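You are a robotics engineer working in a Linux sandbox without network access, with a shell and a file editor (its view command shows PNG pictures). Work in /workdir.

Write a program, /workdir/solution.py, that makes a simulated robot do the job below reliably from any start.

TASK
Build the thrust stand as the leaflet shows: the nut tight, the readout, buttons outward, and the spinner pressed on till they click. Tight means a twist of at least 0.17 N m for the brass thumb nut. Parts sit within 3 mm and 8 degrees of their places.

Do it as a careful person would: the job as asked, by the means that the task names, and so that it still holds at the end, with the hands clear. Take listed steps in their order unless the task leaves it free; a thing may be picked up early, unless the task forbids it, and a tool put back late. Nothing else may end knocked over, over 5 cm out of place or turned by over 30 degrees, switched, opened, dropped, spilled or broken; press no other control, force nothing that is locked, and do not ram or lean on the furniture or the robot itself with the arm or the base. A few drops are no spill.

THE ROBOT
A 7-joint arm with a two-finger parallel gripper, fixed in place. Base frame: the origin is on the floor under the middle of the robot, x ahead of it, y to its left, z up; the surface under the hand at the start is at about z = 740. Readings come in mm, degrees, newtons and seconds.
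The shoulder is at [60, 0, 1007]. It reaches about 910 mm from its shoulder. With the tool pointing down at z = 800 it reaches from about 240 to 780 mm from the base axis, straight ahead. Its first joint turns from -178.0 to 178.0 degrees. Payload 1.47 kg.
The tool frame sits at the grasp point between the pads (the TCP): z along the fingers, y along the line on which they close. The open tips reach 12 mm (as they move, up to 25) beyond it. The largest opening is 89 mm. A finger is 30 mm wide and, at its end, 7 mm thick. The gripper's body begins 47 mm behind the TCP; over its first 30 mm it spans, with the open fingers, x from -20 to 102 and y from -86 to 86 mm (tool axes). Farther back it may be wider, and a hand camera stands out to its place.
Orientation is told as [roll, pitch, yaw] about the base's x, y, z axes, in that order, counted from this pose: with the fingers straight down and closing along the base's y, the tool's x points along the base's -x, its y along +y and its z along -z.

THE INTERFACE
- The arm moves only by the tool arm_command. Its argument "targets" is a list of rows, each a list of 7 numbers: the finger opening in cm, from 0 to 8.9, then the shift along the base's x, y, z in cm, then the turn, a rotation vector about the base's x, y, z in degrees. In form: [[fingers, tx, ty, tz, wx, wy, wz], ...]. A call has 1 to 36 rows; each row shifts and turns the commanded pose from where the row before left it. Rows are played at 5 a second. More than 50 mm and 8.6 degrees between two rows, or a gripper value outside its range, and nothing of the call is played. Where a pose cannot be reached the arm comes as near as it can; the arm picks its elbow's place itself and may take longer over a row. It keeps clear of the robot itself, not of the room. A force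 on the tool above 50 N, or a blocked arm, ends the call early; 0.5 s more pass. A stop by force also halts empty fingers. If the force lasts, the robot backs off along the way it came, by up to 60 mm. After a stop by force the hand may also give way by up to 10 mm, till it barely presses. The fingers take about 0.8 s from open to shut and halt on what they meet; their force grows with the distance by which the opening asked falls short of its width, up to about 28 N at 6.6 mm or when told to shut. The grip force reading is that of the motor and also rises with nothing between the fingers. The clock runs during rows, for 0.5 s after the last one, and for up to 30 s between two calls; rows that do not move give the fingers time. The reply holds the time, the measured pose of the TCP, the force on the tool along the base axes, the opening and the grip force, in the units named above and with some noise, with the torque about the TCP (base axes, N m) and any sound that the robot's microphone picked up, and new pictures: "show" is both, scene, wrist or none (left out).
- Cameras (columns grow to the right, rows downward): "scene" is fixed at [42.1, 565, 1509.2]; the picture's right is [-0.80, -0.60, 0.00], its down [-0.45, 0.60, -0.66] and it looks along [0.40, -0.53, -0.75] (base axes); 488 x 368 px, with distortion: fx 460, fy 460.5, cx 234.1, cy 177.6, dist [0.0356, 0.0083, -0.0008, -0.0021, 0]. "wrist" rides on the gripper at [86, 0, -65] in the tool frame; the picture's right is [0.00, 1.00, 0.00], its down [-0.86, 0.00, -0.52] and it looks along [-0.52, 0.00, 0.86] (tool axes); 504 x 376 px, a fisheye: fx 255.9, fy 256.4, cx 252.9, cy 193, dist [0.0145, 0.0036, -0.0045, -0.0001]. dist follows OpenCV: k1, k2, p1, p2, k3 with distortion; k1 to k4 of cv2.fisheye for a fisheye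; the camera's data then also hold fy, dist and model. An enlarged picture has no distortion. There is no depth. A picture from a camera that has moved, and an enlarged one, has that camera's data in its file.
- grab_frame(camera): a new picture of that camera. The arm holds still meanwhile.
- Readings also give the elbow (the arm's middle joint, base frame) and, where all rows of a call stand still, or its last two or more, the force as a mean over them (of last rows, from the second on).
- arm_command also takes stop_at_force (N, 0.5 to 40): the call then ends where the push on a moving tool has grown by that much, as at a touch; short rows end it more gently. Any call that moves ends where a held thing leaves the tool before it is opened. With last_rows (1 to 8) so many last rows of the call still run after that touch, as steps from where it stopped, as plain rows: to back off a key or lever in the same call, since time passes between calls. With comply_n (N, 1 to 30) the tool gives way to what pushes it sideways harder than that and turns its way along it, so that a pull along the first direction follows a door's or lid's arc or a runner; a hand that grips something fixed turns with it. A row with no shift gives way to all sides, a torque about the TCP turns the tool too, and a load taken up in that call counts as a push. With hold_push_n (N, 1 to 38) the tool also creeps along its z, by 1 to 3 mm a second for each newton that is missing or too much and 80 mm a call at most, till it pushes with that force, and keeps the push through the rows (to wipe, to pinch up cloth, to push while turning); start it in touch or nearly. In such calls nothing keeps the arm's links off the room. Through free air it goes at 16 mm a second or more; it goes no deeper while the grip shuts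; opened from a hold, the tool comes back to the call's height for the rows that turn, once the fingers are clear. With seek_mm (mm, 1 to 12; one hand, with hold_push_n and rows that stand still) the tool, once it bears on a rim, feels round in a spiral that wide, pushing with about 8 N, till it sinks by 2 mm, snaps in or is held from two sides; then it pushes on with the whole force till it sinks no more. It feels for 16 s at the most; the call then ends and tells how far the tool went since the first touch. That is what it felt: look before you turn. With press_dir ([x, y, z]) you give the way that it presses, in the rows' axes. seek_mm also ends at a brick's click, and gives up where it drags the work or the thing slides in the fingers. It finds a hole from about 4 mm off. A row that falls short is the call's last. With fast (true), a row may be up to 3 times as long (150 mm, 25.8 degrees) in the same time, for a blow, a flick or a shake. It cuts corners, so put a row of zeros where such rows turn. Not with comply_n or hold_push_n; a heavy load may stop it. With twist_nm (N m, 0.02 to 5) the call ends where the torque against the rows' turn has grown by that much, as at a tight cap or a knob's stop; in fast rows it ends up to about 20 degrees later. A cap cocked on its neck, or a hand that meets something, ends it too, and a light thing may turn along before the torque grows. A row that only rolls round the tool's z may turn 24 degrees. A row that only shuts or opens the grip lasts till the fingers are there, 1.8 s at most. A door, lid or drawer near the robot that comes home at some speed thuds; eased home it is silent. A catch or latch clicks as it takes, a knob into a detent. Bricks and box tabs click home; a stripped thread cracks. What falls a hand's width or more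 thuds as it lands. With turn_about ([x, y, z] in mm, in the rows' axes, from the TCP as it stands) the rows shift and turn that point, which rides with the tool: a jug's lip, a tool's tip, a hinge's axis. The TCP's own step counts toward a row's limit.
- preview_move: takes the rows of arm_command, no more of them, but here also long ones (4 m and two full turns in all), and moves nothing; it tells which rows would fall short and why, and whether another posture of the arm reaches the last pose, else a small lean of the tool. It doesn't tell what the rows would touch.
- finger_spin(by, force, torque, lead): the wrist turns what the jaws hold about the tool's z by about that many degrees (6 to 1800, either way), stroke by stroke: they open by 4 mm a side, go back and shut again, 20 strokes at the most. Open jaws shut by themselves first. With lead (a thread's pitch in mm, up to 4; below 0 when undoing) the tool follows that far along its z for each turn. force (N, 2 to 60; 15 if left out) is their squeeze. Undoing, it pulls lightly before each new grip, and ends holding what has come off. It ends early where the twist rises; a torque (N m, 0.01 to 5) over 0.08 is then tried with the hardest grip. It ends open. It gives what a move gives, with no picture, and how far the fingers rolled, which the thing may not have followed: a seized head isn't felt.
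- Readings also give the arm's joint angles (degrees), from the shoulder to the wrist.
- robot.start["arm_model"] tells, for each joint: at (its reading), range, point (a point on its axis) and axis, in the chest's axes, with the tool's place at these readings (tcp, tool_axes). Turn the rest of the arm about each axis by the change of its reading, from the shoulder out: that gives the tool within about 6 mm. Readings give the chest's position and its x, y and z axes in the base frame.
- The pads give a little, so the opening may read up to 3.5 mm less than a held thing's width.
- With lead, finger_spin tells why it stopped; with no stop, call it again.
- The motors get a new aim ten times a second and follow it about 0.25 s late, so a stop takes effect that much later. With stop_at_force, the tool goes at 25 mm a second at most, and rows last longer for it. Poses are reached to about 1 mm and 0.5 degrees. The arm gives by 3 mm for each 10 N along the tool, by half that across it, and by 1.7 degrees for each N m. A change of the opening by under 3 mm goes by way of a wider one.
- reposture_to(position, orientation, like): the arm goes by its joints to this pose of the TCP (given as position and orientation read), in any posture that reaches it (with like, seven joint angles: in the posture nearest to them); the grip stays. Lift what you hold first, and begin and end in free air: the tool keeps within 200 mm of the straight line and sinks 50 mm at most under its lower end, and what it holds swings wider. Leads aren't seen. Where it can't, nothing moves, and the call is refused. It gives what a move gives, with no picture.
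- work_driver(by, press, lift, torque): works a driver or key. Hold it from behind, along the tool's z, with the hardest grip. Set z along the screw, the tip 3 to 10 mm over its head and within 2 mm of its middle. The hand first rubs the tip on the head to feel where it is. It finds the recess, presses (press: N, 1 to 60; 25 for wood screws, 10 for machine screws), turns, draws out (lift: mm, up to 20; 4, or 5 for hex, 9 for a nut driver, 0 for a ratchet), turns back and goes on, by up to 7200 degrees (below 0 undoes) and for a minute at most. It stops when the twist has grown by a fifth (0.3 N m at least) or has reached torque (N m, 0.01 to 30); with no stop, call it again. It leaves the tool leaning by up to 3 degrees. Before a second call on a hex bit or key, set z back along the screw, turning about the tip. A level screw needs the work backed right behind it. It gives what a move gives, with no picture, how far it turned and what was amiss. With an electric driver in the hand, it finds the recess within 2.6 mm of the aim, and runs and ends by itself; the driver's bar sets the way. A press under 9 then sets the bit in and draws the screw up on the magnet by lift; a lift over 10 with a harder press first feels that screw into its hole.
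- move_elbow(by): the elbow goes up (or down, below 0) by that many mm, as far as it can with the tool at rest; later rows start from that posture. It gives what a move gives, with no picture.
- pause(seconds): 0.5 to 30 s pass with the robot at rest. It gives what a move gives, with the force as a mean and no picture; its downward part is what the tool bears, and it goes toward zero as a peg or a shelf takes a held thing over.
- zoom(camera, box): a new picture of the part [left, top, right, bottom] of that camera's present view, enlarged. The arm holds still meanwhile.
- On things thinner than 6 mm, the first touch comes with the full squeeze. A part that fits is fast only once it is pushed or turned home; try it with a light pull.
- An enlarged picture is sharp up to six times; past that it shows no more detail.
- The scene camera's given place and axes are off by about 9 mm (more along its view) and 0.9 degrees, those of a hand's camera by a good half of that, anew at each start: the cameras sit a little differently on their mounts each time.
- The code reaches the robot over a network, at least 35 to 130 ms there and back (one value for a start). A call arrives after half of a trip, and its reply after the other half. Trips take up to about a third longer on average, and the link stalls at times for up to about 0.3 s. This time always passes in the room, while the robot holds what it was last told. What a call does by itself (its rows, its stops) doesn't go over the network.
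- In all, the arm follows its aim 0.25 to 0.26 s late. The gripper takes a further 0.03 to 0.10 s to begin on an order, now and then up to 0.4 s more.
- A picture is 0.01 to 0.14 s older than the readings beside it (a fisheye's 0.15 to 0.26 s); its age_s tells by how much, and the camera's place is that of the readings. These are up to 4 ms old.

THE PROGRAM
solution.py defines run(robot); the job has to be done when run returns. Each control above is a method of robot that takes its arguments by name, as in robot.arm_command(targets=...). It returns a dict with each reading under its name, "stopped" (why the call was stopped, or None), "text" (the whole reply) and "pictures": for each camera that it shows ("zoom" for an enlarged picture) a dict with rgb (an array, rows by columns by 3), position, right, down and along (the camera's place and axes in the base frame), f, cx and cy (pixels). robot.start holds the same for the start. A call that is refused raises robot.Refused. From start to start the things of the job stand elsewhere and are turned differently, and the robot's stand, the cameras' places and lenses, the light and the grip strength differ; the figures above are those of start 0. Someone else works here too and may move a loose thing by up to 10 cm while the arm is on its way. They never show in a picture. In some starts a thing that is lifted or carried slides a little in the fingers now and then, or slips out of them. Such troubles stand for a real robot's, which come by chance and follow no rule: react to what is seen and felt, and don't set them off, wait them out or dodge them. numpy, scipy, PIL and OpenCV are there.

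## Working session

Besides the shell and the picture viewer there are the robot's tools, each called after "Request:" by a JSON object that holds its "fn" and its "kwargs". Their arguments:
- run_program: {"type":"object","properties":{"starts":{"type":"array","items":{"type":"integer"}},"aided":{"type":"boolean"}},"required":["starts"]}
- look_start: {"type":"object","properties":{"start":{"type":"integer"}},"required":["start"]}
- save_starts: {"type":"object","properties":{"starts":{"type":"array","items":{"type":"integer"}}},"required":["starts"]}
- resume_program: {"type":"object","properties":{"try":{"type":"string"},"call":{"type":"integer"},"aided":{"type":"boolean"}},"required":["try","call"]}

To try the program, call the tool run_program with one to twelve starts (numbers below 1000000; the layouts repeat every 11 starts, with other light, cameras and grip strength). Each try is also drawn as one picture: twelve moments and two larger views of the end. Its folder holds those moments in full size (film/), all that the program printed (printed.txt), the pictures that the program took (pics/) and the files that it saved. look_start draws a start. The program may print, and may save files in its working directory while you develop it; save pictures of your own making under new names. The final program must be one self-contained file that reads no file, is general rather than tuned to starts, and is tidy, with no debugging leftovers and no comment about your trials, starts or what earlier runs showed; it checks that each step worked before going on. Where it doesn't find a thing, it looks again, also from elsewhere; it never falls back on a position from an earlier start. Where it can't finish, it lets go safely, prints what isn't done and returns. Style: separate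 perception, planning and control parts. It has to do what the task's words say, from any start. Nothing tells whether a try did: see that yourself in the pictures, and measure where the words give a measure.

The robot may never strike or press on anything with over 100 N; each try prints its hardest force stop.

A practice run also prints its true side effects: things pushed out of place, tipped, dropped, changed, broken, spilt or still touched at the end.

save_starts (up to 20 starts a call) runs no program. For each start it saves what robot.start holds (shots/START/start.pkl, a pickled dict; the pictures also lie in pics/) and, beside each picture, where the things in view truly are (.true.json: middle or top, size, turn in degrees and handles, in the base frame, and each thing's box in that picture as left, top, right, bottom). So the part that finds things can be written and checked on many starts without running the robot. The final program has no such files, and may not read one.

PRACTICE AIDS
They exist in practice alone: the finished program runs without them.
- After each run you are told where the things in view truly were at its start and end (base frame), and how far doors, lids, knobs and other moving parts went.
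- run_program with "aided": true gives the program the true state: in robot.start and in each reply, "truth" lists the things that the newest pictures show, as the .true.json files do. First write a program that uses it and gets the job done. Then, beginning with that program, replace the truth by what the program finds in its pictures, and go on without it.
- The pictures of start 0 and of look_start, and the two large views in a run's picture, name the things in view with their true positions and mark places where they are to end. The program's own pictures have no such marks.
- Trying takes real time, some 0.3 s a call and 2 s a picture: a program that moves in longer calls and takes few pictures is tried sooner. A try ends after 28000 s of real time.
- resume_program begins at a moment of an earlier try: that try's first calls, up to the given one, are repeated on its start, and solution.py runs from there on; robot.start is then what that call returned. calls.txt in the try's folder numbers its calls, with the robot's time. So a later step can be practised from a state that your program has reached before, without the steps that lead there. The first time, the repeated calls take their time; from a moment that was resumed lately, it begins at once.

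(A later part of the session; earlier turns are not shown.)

```bash
cd /workdir; cat src/e_plan.py
```

```text
# ======================================================================================================
# Planning
# ======================================================================================================

STANDOFF = 55.0
LIFT = 45.0
STRAIGHTEST_ELBOW = 45.0
SIGHT = turn(-Y * (CAMERA_TILT - 6)) @ Z


class Chain:
    """The arm's joints and links, from the model that the robot gives."""

    def __init__(self, start):
        model = start["arm_model"]
        chest = pose(np.transpose(start["chest axes"]), start["chest position"])
        self.at, self.limits = np.array(model["at"]), np.array(model["range"])
        self.points, self.axes = apply(chest, model["point"]), unit(model["axis"]) @ chest[:3, :3].T
        self.tool = chest @ pose(np.transpose(model["tool_axes"]), model["tcp"])
        self.shoulder = self.points[0]
        stretched = np.where(np.arange(7) == 3, STRAIGHTEST_ELBOW, self.at)
        self.span = np.linalg.norm(self.forward(stretched)[1][5] - self.shoulder)
        wrist = apply(inverse(self.tool), self.points[5])
        self.wrist_back, self.wrist_aside = -wrist[2], np.linalg.norm(wrist[:2])

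    def forward(self, angles):
        """The tool's pose, and a point and the direction of each joint's axis."""
        frame, points, axes = np.eye(4), [], []
        for point, axis, rotation in zip(self.points, self.axes, turn(self.axes * (angles - self.at)[:, None])):
            points.append(frame[:3, :3] @ point + frame[:3, 3])
            axes.append(frame[:3, :3] @ axis)
            frame = turned_about(np.eye(4), points[-1], frame[:3, :3] @ rotation @ frame[:3, :3].T) @ frame
        return frame @ self.tool, np.array(points), np.array(axes)

    def azimuth(self, point):
        return heading(point - self.shoulder)

    def yaw_of(self, tool, last_joint=0.0):
        """The tool's turn about the vertical, counted on past a full turn as the last joint allows."""
        yaw = turn_of(aligning(tool[:3, 2], -Z) @ tool[:3, :3] @ TOOL_DOWN)[2]
        middle = self.azimuth(tool[:3, 3]) - 180 - last_joint
        return middle + wrapped(yaw - middle)

    def spans(self, tools):
        """Whether the arm is long enough for a pose, or for each of many."""
        axis = tools[..., :3, 2]
        offset = tools[..., :3, 3] - self.wrist_back * axis - self.shoulder
        aside = np.linalg.norm(np.cross(offset, axis), axis=-1) - self.wrist_aside
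        return np.hypot((offset * axis).sum(-1), aside) < self.span

    def solve(self, tool, angles=None):
        """Joint angles that reach a pose with the elbow high and some room left at every joint, or None."""
        if not self.spans(tool):
            return None
        if angles is None:
            azimuth = self.azimuth(tool[:3, 3])
            angles = np.array([azimuth, 15, 0, 100, 0, 50, azimuth - self.yaw_of(tool) - 180])
        for _ in range(30):
            frame, points, axes = self.forward(angles)
            error = np.r_[tool[:3, 3] - frame[:3, 3], 4 * turn_of(tool[:3, :3] @ frame[:3, :3].T)]
            if np.linalg.norm(error) < 1.5:
                inside = (angles > self.limits[:, 0] + 8) & (angles < self.limits[:, 1] - 8)
                return angles if inside.all() and angles[3] > STRAIGHTEST_ELBOW and abs(angles[2]) < 30 else None
            rates = np.r_[np.radians(np.cross(axes, frame[:3, 3] - points)).T, 4 * axes.T]
            reluctance = np.diag([0.02, 0.02, 1.0, 0.02, 0.05, 0.02, 0.02])
            step = np.linalg.solve(rates.T @ rates + reluctance, rates.T @ error - 0.03 * np.eye(7)[2] * angles[2])
            angles = angles + step / max(1, np.abs(step).max() / 25)
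        return None

    def links(self, angles):
        """The middles of balls that cover the forearm and the wrist."""
        frame, points, _ = self.forward(angles)
        corners = [points[3], points[5], apply(frame, -245 * Z), apply(frame, -170 * Z)]
        return np.concatenate([np.linspace(a, b, count) for a, b, count in zip(corners, corners[1:], (7, 2, 2))])

    def way(self, start, goal, fractions, last_joint=0.0):
        """Poses along the straight way from start to goal, turning the way round that the last joint can go."""
        ends = [np.r_[frame[:3, 3], turn_of(aligning(-Z, frame[:3, 2])), self.yaw_of(frame, joint)]
                for frame, joint in ((start, last_joint), (goal, 0.0))]
        if abs(wrapped(ends[1][6] - ends[0][6])) < 3 and abs(last_joint) > 120:
            ends[1][6] = ends[0][6] + wrapped(ends[1][6] - ends[0][6])
        states = ends[0] + np.outer(fractions, ends[1] - ends[0])
        return [pose(turn(state[3:6]) @ turn(Z * state[6]) @ TOOL_DOWN, state[:3]) for state in states]

    def effort(self, start, goal, last_joint=0.0):
        """How far, in mm, and by how many degrees the tool has to go from start to goal."""
        poses = self.way(start, goal, np.linspace(0, 1, 5), last_joint)
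        degrees = sum(np.linalg.norm(turn_of(b[:3, :3] @ a[:3, :3].T)) for a, b in zip(poses, poses[1:]))
        return float(np.linalg.norm(goal[:3, 3] - start[:3, 3])), float(degrees)


@dataclass
class Load:
    """A part in the fingers, with its pose in the tool's frame."""
    part: Part
    frame: np.ndarray
    width: float


@dataclass
class Move:
    """A way to take a part: the tool's pose in the part's frame, and where the part is to go."""
    grip: np.ndarray
    width: float
    opening: float
    goal: np.ndarray
    fits: bool


class Grips:
    """All the ways to hold a part: the tool's poses in its frame, with their widths and costs."""

    def __init__(self, part):
        tools, widths, costs = [], [], []
        for hold, side in product(part.holds, (1, -1)):
            y = side * hold.axis
            for z in turn(np.outer(np.arange(0, 360, 7.5), y)) @ (X if abs(y[2]) > 0.5 else -Z):
                x = np.cross(y, z)
                for aside, deeper in product((0, 6, -6, 10, -10), (0, 4, -1.5)):
                    origin = hold.spot - z * (tip_reach(hold.width) - hold.depth - deeper) - x * aside
                    tools.append(pose(np.c_[x, y, z], origin))
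                    widths.append(hold.width)
                    costs.append(hold.cost + 0.2 * aside ** 2 + (6 if deeper else 0))
        self.part, self.tools, self.widths, self.costs = part, np.array(tools), np.array(widths), np.array(costs)

    def tilts(self, up):
        """The tool's angles from the vertical when the part's direction up is on top."""
        return np.degrees(np.arccos(np.clip(-self.tools[:, :3, 2] @ up, -1, 1)))

    def over_ground(self, up):
        """How far the hand's lowest corners stay over a flat surface under the part."""
        heights = np.zeros(len(self.tools))
        for width in np.unique(self.widths):
            these = self.widths == width
            corners = np.concatenate([box_surface(middle, np.array(size), 1e3)
                                      for middle, size in finger_boxes(width) + BODY_BOXES])
            heights[these] = (up @ self.tools[these, :3, :3] @ corners.T).min(1) + self.tools[these, :3, 3] @ up
        return heights - (self.part.shape.points @ up).min()

    def usable(self, up):
        return (self.tilts(up) < 68) & (self.over_ground(up) > -1)

    def turns_needed(self, up):
        """How many times the part has to be put down before it stands upright, 3 for more than twice."""
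        if up[2] > 0.9:
            return 0
        usable = self.usable(up)
        after = [stand for stand in self.part.stands if (usable & self.usable(stand)).any()]
        if any(stand[2] > 0.9 for stand in after):
            return 1
        return 2 if any((self.usable(stand) & self.usable(Z)).any() for stand in after) else 3


grips_of = cache(Grips)


class Planner:
    """Chooses poses and ways that the arm can reach without touching what the scene holds."""

    def __init__(self, chain, scene):
        self.chain, self.scene = chain, scene

    def _hand(self, tool, opening, load=None):
        points, radii = hand_points(round(opening))
        if load:
            held = apply(load.frame, load.part.shape.points[::3])
            points, radii = np.r_[points, held], np.r_[radii, np.zeros(len(held))]
        return apply(tool, points), radii

    def clearance(self, tools, opening, skip=None, load=None, least=-np.inf):
        """The least room around the hand and the arm along poses; it stops counting once that is under least."""
        room = min(self.scene.clearance(*self._hand(tools[0], opening, load), skip), FAR)
        angles = None
        for index, tool in enumerate(tools):
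            if index:
                room = min(room, self.scene.clearance(*self._hand(tool, opening, load), skip))
            if room < least:
                break
            angles = self.chain.solve(tool, angles)
            if angles is None:
                return -np.inf
            room = min(room, self.scene.clearance(self.chain.links(angles), LINK_RADIUS, skip))
        return room

    def raised(self, tool, opening, load, extra):
        """The pose over tool that keeps the headroom, drawn toward the arm as far as its reach needs."""
        lowest = self._hand(tool, opening, load)[0][:, 2].min()
        headroom = CARRY_HEADROOM if load else self.scene.headroom
        tool = shifted(tool, Z * max(0.0, self.scene.table + headroom + extra - lowest))
        inward = -facing(self.chain.azimuth(tool[:3, 3]))
        for pull in range(0, 200, 25):
            if self.chain.solve(shifted(tool, pull * inward)) is not None:
                return shifted(tool, pull * inward)
        return tool

    def route(self, start, goal, opening, load, last_joint):
        """The corners of a clear way from start to goal, the lowest one found, or None."""
        skip = load.part if load else None
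        ends = min(self.scene.clearance(*self._hand(tool, opening, load), skip) for tool in (start, goal))
        for extra, inward in product((0, 40, 80, 130, 190), (False, True)):
            corners = [self.raised(tool, opening, load, extra) for tool in (start, goal)]
            if inward:
                middle = self.chain.way(*corners, [0.5], last_joint)[0]
                middle[:2, 3] = (self.chain.shoulder + 430 * facing(self.chain.azimuth(middle[:3, 3])))[:2]
                corners.insert(1, self.raised(middle, opening, load, extra))
            corners.append(goal)
            legs = zip([start] + corners, corners, [last_joint, last_joint] + [0.0] * 2)
            needs = [min(8.0, ends - 1)] + [14.0] * (len(corners) - 2) + [min(8.0, ends - 1)]
            if all(self._leg_is_clear(*leg, opening, load, need) for leg, need in zip(legs, needs)):
                return corners
        return None

    def _leg_is_clear(self, start, goal, last_joint, opening, load, need):
        length, degrees = self.chain.effort(start, goal, last_joint)
        if length + degrees < 1:
            return True
        count = 2 + int(length / 25 + degrees / 12)
        tools = self.chain.way(start, goal, np.arange(1, count + 1) / count, last_joint)
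        skip = load.part if load else None
        if abs(last_joint) > 140:
            awkward = [tool for tool in tools[:-1] if self.chain.solve(tool) is None]
            if any(self.scene.clearance(*self._hand(tool, opening, load), skip) < need for tool in awkward):
                return False
            tools = tools[len(awkward):]
        return self.clearance(tools, opening, skip, load, need) >= need

    def viewpoints(self, point, distance, cost_of, skip=None):
        """Tool poses that give a free view of a point, the cheapest by cost_of(tool, roll, pitch) first."""
        options = []
        for roll, pitch, farther in product(range(20, 341, 20), (25, 12, 0, -12, -25), (0, 50, 110)):
            rotation = turn(Z * (self.chain.azimuth(point) - roll)) @ turn(Y * pitch) @ TOOL_DOWN
            tool = pose(rotation, point - rotation @ ((distance + farther) * SIGHT + CAMERA_IN_TOOL[:3, 3]))
            options.append((-cost_of(tool, roll, pitch) - 2 * farther, tool))
        around = point + grid(10, 10)
        for _, tool in ranked(options):
            lowest = self._hand(tool, MAX_OPENING)[0][:, 2].min()
            if (lowest > self.scene.table + self.scene.headroom - 10
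                    and unhidden((tool @ CAMERA_IN_TOOL)[:3, 3], around, self.scene.things(skip)).mean() > 0.7
                    and self.clearance([tool], MAX_OPENING, least=16) >= 16):
                yield tool

    def opening_for(self, part, frame, grip, width, need):
        """The opening with which the hand gets to a grip, and lifts the part, with need to spare, or None."""
        tool, closed = frame @ grip, round(width + 1)
        if part.shape.distance(apply(grip, hand_points(closed)[0])).min() < 0:
            return None
        if self.clearance([tool, shifted(tool, Z * LIFT / 2), shifted(tool, Z * LIFT)], closed, part, least=need) < need:
            return None
        approach = [tool @ pose(origin=-Z * back) for back in (0, 15, 32, STANDOFF)]
        for opening in np.minimum(width + np.array([18, 13, 9, 6]), MAX_OPENING):
            if opening - width >= min(2 * need, MAX_OPENING - width):
                if self.clearance(approach, opening, part, least=need) >= need:
                    return float(opening)
        return None

    def can_leave(self, part, goal, grip, width, need):
        """Whether the hand can bring a part down to goal, open, and draw back."""
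        tool = goal @ grip
        opening = min(width + 10, MAX_OPENING)
        back = [tool @ pose(origin=-Z * distance) for distance in (0, 25, STANDOFF)]
        return all(self.clearance(tools, wide, part, least=need) >= need
                   for tools, wide in ((back, opening), ([tool, shifted(tool, Z * (LIFT + part.entry))], width)))

    def seat_for(self, part, grip, width, near, need=2.5):
        """The seat that the hand can serve with a grip with the least turn from the pose near, or None."""
        def cost(seat):
            yaw = self.chain.yaw_of(seat @ grip)
            return abs(yaw - self.chain.yaw_of(near)) + 1.5 * abs(self.chain.azimuth(seat[:3, 3]) - yaw - 180)

        seats = sorted(self.scene.seats(part), key=cost)
        return next((seat for seat in seats if self.can_leave(part, seat, grip, width, need)), None)

    def free_spots(self, part, near):
        """Places on the board, in easy reach, with the most room around them."""
        spots = []
        for spot in apply(self.scene.board, grid(240, 20)):
            border = np.min(np.divide(BOARD_SIZE, 2) - np.abs(apply(inverse(self.scene.board), spot)[:2]))
            reach = np.linalg.norm((spot - self.chain.shoulder)[:2])
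            if border > part.shape.radius and 300 < reach < 660:
                room = min(shape.distance(apply(inverse(frame), [spot + 10 * Z]))[0]
                           for shape, frame in self.scene.things(part))
                if room > part.shape.radius + 12:
                    spots.append((min(room, 100) - 0.1 * abs(reach - 540) - 0.05 * np.linalg.norm(spot - near), spot))
        chosen = []
        for _, spot in ranked(spots):
            if len(chosen) < 3 and all(np.linalg.norm(spot - other) > 80 for other in chosen):
                chosen.append(spot)
        return chosen

    def stand_for(self, part, up, grip, width, spots, need=2.5):
        """A pose on one of spots, with the direction up on top, at which a grip can leave a part, or None."""
        for swing, spot in product((0, 30, -30, 60, -60, 90, -90, 135, -135, 180), spots):
            tool = resting(part.shape, up, 0, spot) @ grip
            leaning = angle_between(tool[:3, 2], -Z) > 5
            yaw = self.chain.azimuth(spot) + swing - heading(tool[:3, 2] if leaning else tool[:3, 0])
            goal = resting(part.shape, up, yaw, spot)
            if self.can_leave(part, goal, grip, width, need):
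                return goal
        return None

    def next_move(self, part, failed):
        """The next move that brings a part nearer to its seat, or None; failed lists tool poses to avoid.

        A part that cannot be taken from straight above is first put down where, and as, it can be.
        """
        frame, grips = self.scene.places[part], grips_of(part)
        up, spots = frame[2, :3], self.free_spots(part, frame[:3, 3])
        costs = grips.costs + 0.01 * grips.tilts(up) ** 2
        for index, grip in enumerate(grips.tools if failed else ()):
            costs[index] += 60 * sum(np.abs(frame @ grip - tool)[:3].max(0) @ (3, 3, 3, 0.1) < 1.5 for tool in failed)
        usable, slant = grips.usable(up) & self.chain.spans(frame @ grips.tools), grips.tilts(Z)
        turns = grips.turns_needed(rest_of(part, frame))
        stands = sorted(part.stands + (rest_of(part, frame),) * (turns > 0), key=grips.turns_needed)
        plans = [(None, usable & (slant < 1))]
        plans += [(stand, usable & grips.usable(stand)) for stand in stands if grips.turns_needed(stand) <= turns]
        plans.insert(2, (None, usable & (slant >= 1) & (slant < 95) & (not part.thread)))
        for (stand, allowed), need in product(plans, (5.0, 2.5)):
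            total = costs + 0.01 * grips.tilts(Z if stand is None else stand) ** 2
            for index in [index for index in np.argsort(total) if allowed[index]][:400]:
                grip, width = grips.tools[index], grips.widths[index]
                opening = self.opening_for(part, frame, grip, width, need)
                if opening:
                    goal = (self.seat_for(part, grip, width, frame @ grip) if stand is None
                            else self.stand_for(part, stand, grip, width, spots))
                    if goal is not None:
                        return Move(grip, width, opening, goal, stand is None)
        return None
```

```bash
cd /workdir; sed -n 1,290p src/f_act.py
```

```text
# ======================================================================================================
# Control
# ======================================================================================================

class Trouble(Exception):
    """A step did not go as planned."""


class Arm:
    """Moves the tool by poses, in the base frame as the wrist camera gives it."""
    ROWS_IN_CALL = 36

    def __init__(self, robot):
        self.robot, self.reading, self.chain, self.rig = robot, robot.start, Chain(robot.start), Rig()
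        self.biases, self.sounds = [], []
        self._note_bias(robot.start["pictures"]["wrist"])
        self.aim, self.grip = self.tool, min(self.opening, MAX_OPENING)

    def _read_tool(self):
        rotation = Rotation.from_euler("xyz", self.reading["orientation"], degrees=True).as_matrix()
        return pose(rotation @ TOOL_DOWN, self.reading["position"])

    def _note_bias(self, picture):
        seen, read = given_tool(picture), self._read_tool()
        self.biases.append(np.r_[seen[:3, 3] - read[:3, 3], turn_of(seen[:3, :3] @ read[:3, :3].T)])

    @property
    def tool(self):
        bias, read = np.median(self.biases, 0), self._read_tool()
        return pose(turn(bias[3:]) @ read[:3, :3], read[:3, 3] + bias[:3])

    @property
    def opening(self):
        return self.reading["gripper_width"]

    @property
    def angles(self):
        return np.array(self.reading["joint angles"])

    @property
    def is_holding(self):
        return self.grip == 0 and self.opening > 5

    def _note(self, reply):
        self.reading = reply
        if reply.get("heard"):
            self.sounds.append(str(reply["heard"]))
        if reply["stopped"]:
            self.aim = self.tool
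        return reply["stopped"]

    def _play(self, poses, **options):
        """Goes through poses, one for each row; gives the reason if that was stopped."""
        for first in range(0, len(poses), self.ROWS_IN_CALL):
            rows = []
            for target in poses[first:first + self.ROWS_IN_CALL]:
                shift, rotation = target[:3, 3] - self.aim[:3, 3], target[:3, :3] @ self.aim[:3, :3].T
                rows.append(np.round(np.r_[self.grip / 10, shift / 10, turn_of(rotation)], 5).tolist())
                self.aim = target
            stopped = self._note(self.robot.arm_command(targets=rows, **options))
            if stopped:
                return stopped
        return None

    def _eased(self, start, goal, step, last_joint):
        length, degrees = self.chain.effort(start, goal, last_joint)
        if length + degrees < 0.05:
            return []
        count = int(np.ceil(max(length / step, degrees / 7.5))) + 2
        speeds = np.minimum(3, np.minimum(np.arange(count) + 1, count - np.arange(count)))
        return self.chain.way(start, goal, np.cumsum(speeds) / speeds.sum(), last_joint)

    def travel(self, corners, step=45.0, opening=None):
        """Goes through free air by corners and comes to rest; the opening changes after the first leg."""
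        legs = [self._eased(start, goal, step, joint) for start, goal, joint
                in zip([self.aim] + corners, corners, [self.angles[6]] * 2 + [0.0] * len(corners))]
        stopped = None
        if opening is not None and abs(opening - self.grip) > 0.5:
            stopped, self.grip = self._play(legs.pop(0)), opening
        stopped = stopped or self._play(sum(legs, []) + [corners[-1]] * 2)
        if stopped:
            raise Trouble(stopped)
        self._correct_aim()

    def _correct_aim(self):
        """Learns by how much the robot's own aim differs from this one; small differences are mostly friction."""
        tool = self.tool
        shift, rotation = (tool - self.aim)[:3, 3], turn_of(tool[:3, :3] @ self.aim[:3, :3].T)
        share = 1.0 if np.linalg.norm(shift) > 4 or np.linalg.norm(rotation) > 2 else 0.35
        self.aim = pose(turn(share * rotation) @ self.aim[:3, :3], self.aim[:3, 3] + share * shift)

    def feel(self, goal, force, step=2.0):
        """Goes slowly toward goal till the tool meets a force; tells whether it met one."""
        count = max(1, int(np.ceil(self.chain.effort(self.aim, goal, self.angles[6])[0] / step)))
        stopped = self._play(self.chain.way(self.aim, goal, np.arange(1, count + 1) / count, self.angles[6]),
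                             stop_at_force=force)
        if stopped and "force" not in stopped:
            raise Trouble(stopped)
        return bool(stopped)

    def push(self, force, rows=8):
        """Presses straight down with a force, giving way to all sides, then eases off."""
        for newtons, count in ((force, rows), (1, 4)):
            self._play([self.aim] * count, hold_push_n=newtons, press_dir=[0, 0, -1], comply_n=1.5)
        self.aim = self.tool

    def seek(self, width, force):
        """Feels around under light pressure till the held part drops onto its pin."""
        self._play([self.aim] * 6, hold_push_n=force, press_dir=[0, 0, -1], seek_mm=width)

        """Opens the fingers to a width, or shuts them with their full force at 0."""
        self.grip = float(opening)
        self._play([self.aim] * 2)

    def spin(self, degrees, lead, torque):
        """Screws what is between the fingers; tells whether the twist rose to torque."""
        stopped = self._note(self.robot.finger_spin(by=degrees, force=15, torque=torque, lead=lead))
        self.aim, self.grip = self.tool, self.opening
        return bool(stopped) and "twist" in stopped

    def raise_elbow(self):
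        """Brings the elbow back up if the arm has let it sink."""
        angles = self.chain.solve(self.tool)
        sunk = 0 if angles is None else self.chain.forward(angles)[1][3, 2] - self.reading["elbow"][2]
        if sunk > 15:
            with suppress(self.robot.Refused):
                self._note(self.robot.move_elbow(by=float(sunk + 10)))

    def reposture(self, goal):
        """Goes by the joints to a pose in wide free air, in the posture that the plans count on."""
        angles = self.chain.solve(goal)
        orientation = Rotation.from_matrix(goal[:3, :3] @ TOOL_DOWN).as_euler("xyz", degrees=True)
        with suppress(self.robot.Refused):
            self._note(self.robot.reposture_to(position=goal[:3, 3].tolist(), orientation=orientation.tolist(),
                                               like=angles.tolist()))
            self.aim = self.tool

    def picture(self, point, radius):
        """An enlarged wrist picture of what lies within radius of a point."""
        lens = self.robot.start["pictures"]["wrist"]
        height, width = lens["rgb"].shape[:2]
        local = apply(inverse(self.tool @ CAMERA_IN_TOOL @ self.rig.correction), point)
        middle = (lens["cx"], lens["cy"]) + lens["f"] * np.radians(angle_between(local, Z)) * unit(local[:2])
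        half = int(np.clip(lens["f"] * np.arctan(radius / np.linalg.norm(local)), 42, height / 2 - 1))
        left, top = (int(np.clip(at - half, 0, size - 2 * half)) for at, size in zip(middle, (width, height)))
        picture = self.robot.zoom(camera="wrist", box=[left, top, left + 2 * half, top + 2 * half])["pictures"]["zoom"]
        self._note_bias(picture)
        return View(picture, self.rig, self.opening)


class Eyes:
    """Takes the pictures that keep the scene up to date."""
    WIDE = 420.0
    CLOSE = 195.0
    CREDIBLE = 0.33

    def __init__(self, arm, scene, planner):
        self.arm, self.scene, self.planner = arm, scene, planner
        self.floor, self.close_views = None, {}

    def go(self, goal, opening=None, load=None):
        """Takes the hand to a pose by a clear way."""
        width = load.width if load else opening
        corners = self.planner.route(self.arm.tool, goal, width, load, self.arm.angles[6])
        if corners is None:
            raise Trouble("there is no clear way")
        self.arm.travel(corners, 30.0 if load else 45.0, opening)
        self.arm.raise_elbow()

    def look(self, point, radius, distance, wish, skip=None):
        """A view of a point from the free viewpoint that suits wish(sight, roll, pitch) best, or None."""
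        start = self.arm.tool
        yaw = self.arm.chain.yaw_of(start, self.arm.angles[6])

        def cost(tool, roll, pitch):
            swing = abs(self.arm.chain.azimuth(point) - roll - yaw)
            return wish(tool[:3, :3] @ SIGHT, roll, pitch) + 0.3 * swing + 0.1 * np.linalg.norm((tool - start)[:3, 3])

        for tool in islice(self.planner.viewpoints(point, distance, cost, skip), 4):
            with suppress(Trouble):
                self.go(tool, MAX_OPENING)
                return self.arm.picture(point, radius)
        return None

    def overlook(self, points, slant=0.0):
        """Wide views from above onto points."""
        def wish(sight, *_):
            return 3 * abs(angle_between(sight, -Z) - slant)

        return [view for point in points if (view := self.look(point, 240, self.WIDE, wish))]

    def whole_table(self, offset=0):
        rows = ((-90 - offset, range(360 + offset, -400 - offset, -180)), (130 + offset, range(-360, 400, 180)))
        return apply(self.scene.base, [(x, y, 0) for y, xs in rows for x in xs])

    def survey(self):
        """Finds the base, the board, the leaflet and the parts, and corrects the camera's mount on the way."""
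        scene, views = self.scene, []
        for azimuth in (15, -25, 55, 0, 35, -60):
            views += self.overlook([self.arm.chain.shoulder * (1, 1, 0) + 500 * facing(azimuth) + scene.table * Z])
            scene.base = find_base(views, scene.table)
            if scene.base is not None:
                break
        else:
            raise Trouble("the base is not to be seen")
        views += self.overlook(self.whole_table())
        scene.base = refine(BASE, scene.base, nearest_views(views, scene.base[:3, 3], 6), (12, 9, 7, 5, 4), LEVEL)
        scene.leaflet = find_leaflet(views, scene.base)
        scene.headroom = LOOSE_HEADROOM if scene.leaflet is not None else UNKNOWN_HEADROOM / 2
        self.calibrate()
        if scene.leaflet is not None:
            scene.leaflet = settle_flat(LEAFLET, scene.leaflet, scene.table, views, ())[1]
        scene.board = find_board(views, scene.base)
        scene.clutter = find_clutter(views, scene.table, scene.things())
        self.take_stock(views)

    def calibrate(self):
        scene = self.scene
        stances = [(90, 25), (90, -12), (180, 0), (270, -12), (270, 25), (330, 0)]
        if self.arm.angles[6] > 0:
            stances = [(360 - roll, pitch) for roll, pitch in stances]
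        views = [self.look(apply(scene.base, 20 * Z), 105, 230,
                           lambda _, roll, pitch: 2 * abs(roll - stance[0]) + 6 * abs(pitch - stance[1]))
                 for stance in stances]
        views = [view for view in views if view]
        scene.base = calibrate(self.arm.rig, scene.base, views)
        scene.table = scene.base[2, 3] - BOARD_THICKNESS
        if quality(BASE, scene.base, views) < self.CREDIBLE:
            raise Trouble("the base does not look as it should")

    def take_stock(self, views):
        """Looks in wide views for the loose parts that are unknown or no longer where they were."""
        scene = self.scene
        self.floor = Floor(views, scene.table + 20, scene.things()[:2])
        for part in sorted(STEPS, key=lambda part: (not part.colour, -part.shape.radius)):
            if part in scene.places:
                near = nearest_views(views, scene.middle(part), 3, scene.things(part))
                if (part in scene.fitted or len(near) < 2
                        or quality(part.shape, scene.places[part], near, scene.things(part), 2.0) > 0.3):
                    continue
            score, frame = sight_part(part, self.floor, scene)
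            if score > 0.25:
                self.place(part, frame)

    def place(self, part, frame, views=()):
        self.scene.places[part], self.close_views[part] = frame, list(views)

    def close_look(self, part, point, others):
        """A near view of a part from another side than the views others."""
        def wish(sight, *_):
            apart = [angle_between(sight, point - view.eye) for view in others]
            return 2 * abs(angle_between(sight, -Z) - 32) + 8 * sum(max(0.0, 48 - angle) for angle in apart)

        return self.look(point, part.shape.radius + 24, self.CLOSE, wish, part)

    def inspect(self, part, views=()):
        """Measures a part from near; tells whether it is about where it was thought to be."""
        scene, views, point = self.scene, list(views), self.scene.middle(part)
        for count in (2, 3):
            for _ in range(count - len(views)):
                views += filter(None, [self.close_look(part, point, views)])
            if not views:
                return False
            score, frame = polish(part, scene.places[part], views, scene.things(part))
            if score < SURE or not self.close_views.get(part):
                found = fit_part(part, point, 14, views, scene)
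                score, frame = found if found[0] > score + 0.02 else (score, frame)
            if score > SURE or score < 0.7 * self.CREDIBLE:
                break
        if score > self.CREDIBLE:
            self.place(part, frame, views)
        return score > self.CREDIBLE

    def locate(self, part):
        """Measures a part; if it is not where it was, looks around there and then over the whole table."""
        scene, tried = self.scene, []
        last = scene.middle(part) if part in scene.places else None
        for attempt in range(8):
            if part in scene.places:
                if self.inspect(part):
                    return
                tried += [scene.middle(part)] * (attempt > 0)
                del scene.places[part]
            if attempt == 0 and last is not None:
                around = [(*(last + 80 * facing(angle))[:2], scene.table) for angle in (45, 135, 225, 315)]
                self.take_stock(self.overlook(np.array(around)))
            elif attempt in (2, 5):
                tried.clear()
                self.take_stock(self.overlook(self.whole_table(40 * attempt - 80), 5.0 * attempt))
```

```bash
cd /workdir; sed -n 290,560p src/f_act.py; cat dev/debug.py dev/lib.py dev/build.sh dev/sub.py
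```

```text
                self.take_stock(self.overlook(self.whole_table(40 * attempt - 80), 5.0 * attempt))
            else:
                score, frame = sight_part(part, self.floor, scene, tried)
                if score > 0.15:
                    self.place(part, frame)
        raise LookupError(f"the {part.name} is not to be found")

    def confirm(self, part):
        """Checks from where the hand is that a part has not been moved, and sharpens its pose."""
        scene = self.scene
        view = self.arm.picture(scene.middle(part), part.shape.radius + 24)
        blockers, views = scene.things(part), self.close_views[part][-2:] + [view]
        if quality(part.shape, scene.places[part], [view], blockers, 1.0) < 0.8 * self.CREDIBLE:
            return False
        self.place(part, polish(part, scene.places[part], views, blockers, (1.5, 1, 0.8))[1], views)
        return True

    def check_load(self, load):
        """Brings the pose of a held part up to date where it has slid in the fingers."""
        if not self.arm.is_holding:
            raise Trouble(f"the {load.part.name} has left the fingers")
        shape = load.part.shape
        view = self.arm.picture(apply(self.arm.tool @ load.frame, shape.middle), shape.radius + 14)
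        expected = view.tool @ load.frame
        score, found = held_pose(load.part, expected, view)
        if score > 0.7 * self.CREDIBLE and np.abs(apply(found, shape.points) - apply(expected, shape.points)).max() > 1:
            load.frame = inverse(view.tool) @ found

    def check_base(self, load):
        """Follows small shifts of the base, as seen past the held part."""
        scene = self.scene
        view = self.arm.picture(apply(scene.base, 20 * Z), 105)
        blockers = scene.things(load.part)[1:] + [(load.part.shape, view.tool @ load.frame)]
        base = refine(BASE, scene.base, [view], (2.5, 1.5, 1, 0.8), SLIDING, blockers=blockers)
        if quality(BASE, base, [view], blockers) < self.CREDIBLE:
            raise Trouble("the base is no longer where it was")
        scene.base = base


class Builder:
    """Carries out the steps of the leaflet and checks each."""
    ATTEMPTS = 9

    def __init__(self, robot):
        self.arm, self.scene = Arm(robot), Scene()
        self.planner = Planner(self.arm.chain, self.scene)
        self.eyes = Eyes(self.arm, self.scene, self.planner)
        self.load, self.fast = None, set()

    def mount(self, part):
        """Brings a part to its seat and makes it fast, starting over from a new look after any trouble."""
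        failed = []
        for _ in range(self.ATTEMPTS):
            try:
                self.eyes.locate(part)
                aside, above, angle = self.scene.misfit(part) if self.is_near_seat(part) else (np.inf, 0, 0)
                if aside < 2.5 and angle < 6 and above < 1.6 and (part in self.fast or not needs_force(part)):
                    self.scene.fitted.append(part)
                    return
                self.fast.discard(part)
                if aside < 2.5 and angle < 6 and part.thread and above < part.thread + 2.5:
                    self.tighten(part)
                elif aside < 2.5 and angle < 6 and part.clicks and above < part.entry - 3:
                    self.press_home(part)
                else:
                    self.bring(part, failed)
            except Trouble as trouble:
                print(f"{part.name}: {trouble}")
                self.recover()
        raise Trouble(f"the {part.name} would not go on")

    def is_near_seat(self, part):
        return self.scene.is_over_seat(part, self.scene.middle(part), 15)

    def bring(self, part, failed):
        """Takes a part and fits it, or puts it down where it can be taken better."""
        scene = self.scene
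        for other in STEPS:
            if (other is not part and other in scene.places and not self.eyes.close_views[other]
                    and np.linalg.norm(scene.middle(other) - scene.middle(part)) < 75 + other.shape.radius):
                self.eyes.inspect(other)
        move = self.planner.next_move(part, failed)
        if move is None:
            raise Trouble("there is no way to take it")
        failed.append(scene.places[part] @ move.grip)
        self.pick(part, move)
        failed.pop()
        if move.fits:
            self.fit(move.goal)
        else:
            self.set_down(move.goal)

    def pick(self, part, move):
        arm, scene = self.arm, self.scene
        self.eyes.go(scene.places[part] @ move.grip @ pose(origin=-Z * STANDOFF), move.opening)
        if not self.eyes.confirm(part):
            raise Trouble("it is no longer where it was")
        target = scene.places[part] @ move.grip
        arm.feel(target, 4, step=4)
        if np.linalg.norm((arm.tool - target)[:3, 3]) > 3.5:
            arm.travel([target @ pose(origin=-Z * STANDOFF)], 10)
            raise Trouble("the fingers met something on the way to it")
        arm.set_grip(0)
        if abs(arm.opening - move.width + 1) > 2.7:
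            arm.set_grip(move.opening)
            arm.travel([target @ pose(origin=-Z * STANDOFF)], 10)
            raise Trouble("the fingers did not close on it")
        slack = inverse(arm.tool) @ target
        slack = pose(turn(turn_of(slack[:3, :3]) * Y), slack[:3, 3] * (1, 0, 1))
        self.load = Load(part, slack @ inverse(move.grip), move.width)
        arm.travel([shifted(arm.aim, Z * LIFT)], 9)

    def holding(self, frame):
        """The tool's pose that gives the held part a pose."""
        return frame @ inverse(self.load.frame)

    def let_go(self, frame):
        """Opens the fingers, draws them back, and notes where the part has been left."""
        arm, load = self.arm, self.load
        arm.set_grip(min(load.width + 10, MAX_OPENING))
        self.load = None
        self.eyes.place(load.part, frame, self.eyes.close_views[load.part])
        arm.travel([arm.aim @ pose(origin=-Z * STANDOFF)], 10)

    def set_down(self, goal):
        arm, load = self.arm, self.load
        self.eyes.go(self.holding(shifted(goal, Z * 25)), load=load)
        self.eyes.check_load(load)
        arm.travel([self.holding(shifted(goal, Z * 12))], 10)
        arm.feel(self.holding(shifted(goal, -Z * 12)), 2.5)
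        self.let_go(goal)

    def fit(self, seat):
        """Puts the held part onto its pins, peg or stud, and presses it home."""
        arm, load, part = self.arm, self.load, self.load.part
        self.eyes.go(self.holding(shifted(seat, Z * (part.entry + 20))), load=load)
        self.eyes.check_base(load)
        seat = min(self.scene.seats(part), key=lambda other: angle_between(other[:3, 0], seat[:3, 0]))
        rest = shifted(seat, Z * part.thread)
        for seek in (3, 4, 5):
            self.eyes.check_load(load)
            if not self.planner.can_leave(part, rest, inverse(load.frame), load.width, 1.0):
                raise Trouble("it has slid too far in the fingers")
            arm.travel([self.holding(shifted(seat, Z * (part.entry + 5)))], 8)
            if self.slide_on(rest, seek):
                self.let_go(seat)
                return
            arm.travel([shifted(arm.aim, Z * (part.entry + 20 - self.gap(seat)))], 5)
        raise Trouble("it does not slide on")

    def gap(self, frame):
        """How far the held part is over a pose."""
        if not self.arm.is_holding:
            raise Trouble("it has left the fingers")
        return (self.arm.tool @ self.load.frame - frame)[2, 3]

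    def slide_on(self, rest, seek):
        """Lowers the held part to rest, feeling around if it lands on a rim; tells whether it got there."""
        arm, part = self.arm, self.load.part
        heard, on = len(arm.sounds), min(4.0, (part.entry - part.thread) / 2)
        arm.feel(self.holding(shifted(rest, -Z * 4)), 4)
        if self.gap(rest) > 1:
            arm.push(SLIDING_FORCE, 6 + int(self.gap(rest) / 3))
        if self.gap(rest) > on:
            arm.seek(seek, max(part.push, SLIDING_FORCE))
            arm.push(SLIDING_FORCE)
        if self.gap(rest) > on:
            return False
        if part.clicks and not self.has_clicked(part, heard):
            arm.push(part.push)
            self.has_clicked(part, heard)
        return True

    def has_clicked(self, part, since):
        if any("snap" in sound or "click" in sound for sound in self.arm.sounds[since:]):
            self.fast.add(part)
        return part in self.fast

    def tighten(self, part):
        """Screws the nut down from where it sits on the stud till the twist is reached."""
        arm, hold = self.arm, part.holds[0]
        seat, above = self.scene.seats(part)[0], self.scene.misfit(part)[1]
        start = pose(turn(Z * (arm.chain.azimuth(seat[:3, 3]) - 100)) @ TOOL_DOWN,
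                     seat[:3, 3] + Z * (above + hold.spot[2] - hold.depth + tip_reach(hold.width)))
        self.eyes.go(shifted(start, Z * 30), hold.width + 12)
        if arm.feel(start, 4, step=3):
            raise Trouble("the fingers met something on the way to it")
        for _ in range(3):
            if arm.spin(1440, NUT_PITCH, NUT_TORQUE):
                self.fast.add(part)
                break
        arm.set_grip(hold.width + 14)
        arm.travel([shifted(arm.aim, Z * STANDOFF)], 10)

    def press_home(self, part):
        """Presses on the middle of a part with the shut fingertips, clear of its buttons."""
        arm, frame = self.arm, self.scene.places[part]
        top = apply(frame, (0, 4 * (part is READOUT), part.shape.high[2]))
        yaw = heading(self.scene.base[:3, 0])
        tool = pose(turn(Z * yaw) @ TOOL_DOWN, top + Z * tip_reach(0))
        self.eyes.go(shifted(tool, Z * 20), 0.0)
        arm.feel(shifted(tool, -Z * part.entry), 4)
        arm.push(part.push + 10, 10)
        self.fast.add(part)
        arm.travel([shifted(arm.aim, Z * STANDOFF)], 10)

    def recover(self):
        """Frees the hand after trouble: puts down what it holds, or notes where that must have fallen."""
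        arm, scene, load = self.arm, self.scene, self.load
        if load and arm.is_holding:
            with suppress(Trouble):
                self.put_aside()
        if self.load:
            part, frame = load.part, arm.tool @ load.frame
            if scene.is_over_seat(part, apply(frame, part.shape.middle), 12):
                self.eyes.place(part, scene.seats(part)[0])
            else:
                self.eyes.place(part, resting(part.shape, Z, 0, (*frame[:2, 3], scene.table)))
            if arm.is_holding:
                arm.feel(shifted(arm.aim, -Z * 250), 2.5, step=4)
            arm.set_grip(min(load.width + 10, MAX_OPENING))
            self.load = None
        with suppress(Trouble):
            self.stand_clear()

    def put_aside(self):
        load = self.load
        self.eyes.check_load(load)
        spots = self.planner.free_spots(load.part, self.arm.tool[:3, 3])
        for up in load.part.stands:
            goal = self.planner.stand_for(load.part, up, inverse(load.frame), load.width, spots, 0.0)
            if goal is not None:
                return self.set_down(goal)

    def stand_clear(self):
        """Lifts the empty hand well over everything, and sets the arm's posture right if it has drifted."""
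        arm, chain = self.arm, self.arm.chain
        arm.travel([self.planner.raised(arm.tool, arm.opening, None, 30)], 20)
        planned = chain.solve(arm.tool)
        if planned is None or np.abs(planned - arm.angles).max() > 40:
            azimuth = chain.azimuth(arm.tool[:3, 3])
            spot = chain.shoulder * (1, 1, 0) + 400 * facing(azimuth) + Z * (self.scene.table + 360)
            with suppress(Trouble):
                arm.travel([pose(arm.tool[:3, :3], spot)], 30)
            arm.reposture(pose(turn(Z * (azimuth - 180)) @ TOOL_DOWN, spot))

    def build(self):
        self.eyes.survey()
        for part in STEPS:
            self.mount(part)


def needs_force(part):
    return part.clicks or part.thread > 0


def run(robot):
    builder = Builder(robot)
    try:
        builder.build()
    except (Trouble, LookupError, robot.Refused) as trouble:
        print(f"Stopped: {trouble}.")
    with suppress(Trouble, robot.Refused):
        builder.recover()
    missing = [part.name for part in STEPS if part not in builder.scene.fitted]
    print("Not done: " + ", ".join(missing) if missing else "The thrust stand is built.")


# ---- dev only ----
import time as _time, pickle as _pickle
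np.set_printoptions(precision=2,suppress=True,linewidth=200)
_T0=_time.time(); _S={'arm':None,'n':0,'depth':0}
def _show(T): return np.round(np.r_[T[:3,3],Rotation.from_matrix(T[:3,:3]).as_euler('xyz',degrees=True)],1)
def _log(*a):
    arm=_S['arm']; print(f"[{_time.time()-_T0:4.0f} {arm.reading['t'] if arm else 0:5.0f} #{_S['n']}]",*a,flush=True)
def _wrap(owner,name,after=None,before=None):
    f=getattr(owner,name) if not isinstance(owner,dict) else owner[name]
    def g(*a,**k):
        if before: before(*a,**k)
        r=f(*a,**k)
        if after: after(r,*a,**k)
        return r
    if isinstance(owner,dict): owner[name]=g
    else: setattr(owner,name,g)
_G=globals()
def _init(r,self,robot): _S['arm']=self
_wrap(Arm,'__init__',_init)
def _note(r,self,reply):
    _S['n']+=1
    if reply.get('heard') or (r and 'changed by as much' not in r): _log('   note',(r or '')[:90],reply.get('heard'),reply['joint angles'],reply['gripper_width'])
_wrap(Arm,'_note',_note)
_S['views']=[]
def _vinit(r,self,picture,rig,opening):
    _S['n']+=1; self.id=_S['n']; _S['views'].append((self.id,{k:picture[k] for k in ('position','right','down','along','f','cx','cy')},opening))
    cv2.imwrite(f'v{self.id:03d}.png',picture['rgb'][:,:,::-1]); _pickle.dump(_S['views'],open('views.pkl','wb'))
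_wrap(View,'__init__',_vinit)
def _ids(vs): return [v.id for v in vs]
def _dump(sc,rig):
    _pickle.dump(dict(corr=rig.correction,table=sc.table,base=sc.base,board=sc.board,leaflet=sc.leaflet,places={p.name:T for p,T in sc.places.items()},fitted=[p.name for p in sc.fitted],clutter=None if sc.clutter is None else sc.clutter.data),open(f"scene{_S['n']:03d}.pkl",'wb'))
_wrap(_G,'calibrate',lambda r,rig,base,views:_log('calib',_show(r),_show(rig.correction),np.array([quality(BASE,r,[v]) for v in views]),_ids(views)))
_wrap(_G,'sight_part',lambda r,part,floor,*a:_log(' sight',part.name,round(r[0],2),None if r[1] is None else _show(r[1]),_ids(floor.views)[0]))
_wrap(_G,'find_flat',lambda r,*a:_log(' flat',round(r[0],2),_show(r[1])))
def _insp(r,self,part,*a):
    sc=self.scene; T=sc.places[part]; vs=self.close_views[part]
    _log('inspect',part.name,r,_show(T),r and np.array([quality(part.shape,T,[v],sc.things(part)) for v in vs]),r and _ids(vs),np.array(sc.misfit(part)) if sc.is_over_seat(part,sc.middle(part),15) else ''); _dump(sc,self.arm.rig)
_wrap(Eyes,'inspect',_insp)
def _conf(r,self,part):
    sc=self.scene; T=sc.places[part]; _log(' confirm',r,_show(T),r and np.array([quality(part.shape,T,[v],sc.things(part)) for v in self.close_views[part]]))
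_wrap(Eyes,'confirm',_conf)
def _held(r,part,expected,view):
    d=inverse(view.tool); a=apply(d@r[1],part.shape.middle)-apply(d@expected,part.shape.middle)
    _log(' held',view.id,round(r[0],2),round(quality(part.shape,expected,[view],blur=0.4),2),'shift',a,'turn',turn_of((d@r[1]@inverse(d@expected))[:3,:3]))
    _pickle.dump((part.name,expected),open(f'held{view.id:03d}.pkl','wb'))
_wrap(_G,'held_pose',_held)
def _move(m,self,part,failed):
    if m is None: return _log('move NONE')
    a,b=self.scene.places[part]@m.grip,m.goal@m.grip
    _log('move',part.name,'FIT' if m.fits else f'DOWN {_show(m.goal)}',m.width,m.opening,'tilt',round(angle_between(a[:3,2],-Z)),round(angle_between(b[:3,2],-Z)),'at',np.round(m.grip[:3,3]))
_wrap(Planner,'next_move',_move)
def _state(tag):
    def f(r,self,*a,**k):
        arm=_S['arm']; b=_S.get('b'); extra=''
        if b and b.load and _S.get('rest') is not None: extra=f"off {(arm.tool@b.load.frame-_S['rest'])[:3,3]}"
        _log('  ',tag,r,a if tag=='push' else '','err',(arm.tool-arm.aim)[:3,3],'F',arm.reading['wrist_force'],'T',arm.reading['torque'],'w',arm.opening,extra)
    return f
for _n in ('feel','push','spin','seek'): _wrap(Arm,_n,_state(_n))
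_wrap(Arm,'set_grip',lambda r,self,o:o==0 and _log('   shut',self.opening,self.reading['grasp_force'],self.reading['wrist_force']))
def _binit(r,self,robot): _S['b']=self
_wrap(Builder,'__init__',_binit)
def _slide(self,rest,*a): _S['rest']=rest; _log('   start off',(self.arm.tool@self.load.frame-rest)[:3,3],self.arm.angles.round())
_wrap(Builder,'slide_on',None,_slide)
_wrap(Builder,'let_go',None,lambda *a:_S.update(rest=None))
_wrap(Builder,'press_home',None,lambda *a:_log('PRESS HOME'))
_wrap(Arm,'reposture',lambda r,self,g:_log('REPOSTURE',self.angles))
def _cb(self,load): _S['base0']=self.scene.base
_wrap(Eyes,'check_base',lambda r,self,load:_log(' base',_show(self.scene.base),(self.scene.base-_S['base0'])[:2,3],_S['q']),_cb)
_wrap(_G,'quality',lambda r,*a,**k:_S.update(q=round(r,2)))
def _trouble(self,*a): Exception.__init__(self,*a); _log('TROUBLE',*a)
Trouble.__init__=_trouble
import sys,pickle,glob,json,time
for f in sorted(glob.glob('/workdir/src/[a-d]*.py')): exec(open(f).read())
np.set_printoptions(precision=2,suppress=True,linewidth=150)
def show(T): return np.r_[T[:3,3],Rotation.from_matrix(T[:3,:3]).as_euler('xyz',degrees=True)]
def truth(s):
    th={}
    for c in ['scene','wrist']:
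        for t in json.load(open(f'/workdir/shots/{s}/pics/000_{c}.true.json'))['things']: th[t['name'].split()[-1]]=t
    return th
def load(s,kind,rig): return [View(pickle.load(open(f'/workdir/runs/008_start{s}/{kind}_{i}.pkl','rb')),rig,89) for i in range(6)]
KEY={'readout':'module','load cell':'cell','thumb nut':'nut','motor post':'post','motor':'motor','propeller':'propeller','spinner':'cap'}
def overlay(view,items,size=None):
    im=view.rgb.astype(np.uint8).copy(); im=cv2.resize(im,None,fx=2,fy=2,interpolation=cv2.INTER_CUBIC)
    for shape,frame in items:
        pts,_=shape.outline(apply(inverse(frame),view.eye)); pts=apply(frame,pts); pts=pts[view.sees(pts)] if len(pts) else pts
        for u in view.project(pts)[0]: cv2.circle(im,(int(round(2*u[0]+.5)),int(round(2*u[1]+.5))),2,(255,0,255),-1)
    return cv2.resize(im,(size,size),interpolation=cv2.INTER_AREA) if size else im
def sheet(ims,cols,name='/tmp/m.png'):
    ims=list(ims); ims+=[np.zeros_like(ims[0])]*(-len(ims)%cols)
    cv2.imwrite(name,np.vstack([np.hstack(ims[i:i+cols]) for i in range(0,len(ims),cols)])[:,:,::-1])
PARTS={p.name:p for p in STEPS}
class Run:
    def __init__(s,name):
        s.dir=f'/workdir/runs/{name}'; s.meta={i:(m,o) for i,m,o in pickle.load(open(s.dir+'/views.pkl','rb'))}
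        s.scenes=sorted(glob.glob(s.dir+'/scene*.pkl'),key=lambda f:int(f.split('scene')[-1][:-4])); s.rig=Rig()
        if s.scenes: s.rig.correction=pickle.load(open(s.scenes[0],'rb'))['corr']
    def view(s,i):
        m,o=s.meta[i]; v=View(dict(m,rgb=cv2.imread(f'{s.dir}/v{i:03d}.png')[:,:,::-1]),s.rig,o); v.id=i; v.opening=o; return v
    def scene(s,i):
        fs=[f for f in s.scenes if int(f.split('scene')[-1][:-4])<=i] or s.scenes[:1]
        d=pickle.load(open(fs[-1],'rb'))
        return Scene(table=d['table'],base=d['base'],board=d['board'],leaflet=d['leaflet'],clutter=None if d['clutter'] is None else cKDTree(d['clutter']),headroom=LOOSE_HEADROOM,places={PARTS[k]:T for k,T in d['places'].items()},fitted=[PARTS[k] for k in d['fitted']])
    def held(s,i):
        n,T=pickle.load(open(f'{s.dir}/held{i:03d}.pkl','rb')); return PARTS[n],T
def crop(v,sh,T,size=500,m=1.25):
    c=v.project(apply(T,sh.middle))[0]; R=sh.radius*v.scale(apply(T,sh.middle))*m; k=size/(2*R)
    M=np.array([[k,0,size/2-k*c[0]],[0,k,size/2-k*c[1]]]); im=cv2.warpAffine(v.rgb.astype(np.uint8),M,(size,size),flags=cv2.INTER_CUBIC)
    im=(255*(im/255.)**0.7).astype(np.uint8)
    pts,_=sh.outline(apply(inverse(T),v.eye)); pts=apply(T,pts)
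    for u in v.project(pts)[0]: cv2.circle(im,tuple(np.round(16*(M@np.r_[u,1])).astype(int)),22,(255,0,255),-1,cv2.LINE_AA,4)
    return im
#!/bin/sh
# build.sh [dev]
cd /workdir; cat src/[a-f]_*.py > solution.py
if [ "$1" = dev ]; then cat dev/debug.py >> solution.py; fi
python3 -m pyflakes solution.py 2>/dev/null; python3 -c "import ast;ast.parse(open('solution.py').read())"
def sub(path,pairs):
    s=open(path).read()
    for a,b in pairs:
        assert s.count(a)==1,(path,s.count(a),a)
        s=s.replace(a,b)
    open(path,'w').write(s)
def between(path,a,b,new):
    s=open(path).read(); assert s.count(a)==1,(s.count(a),a); i=s.index(a); j=s.index(b,i+1) if b else len(s)
    open(path,'w').write(s[:i]+new+s[j:])
```

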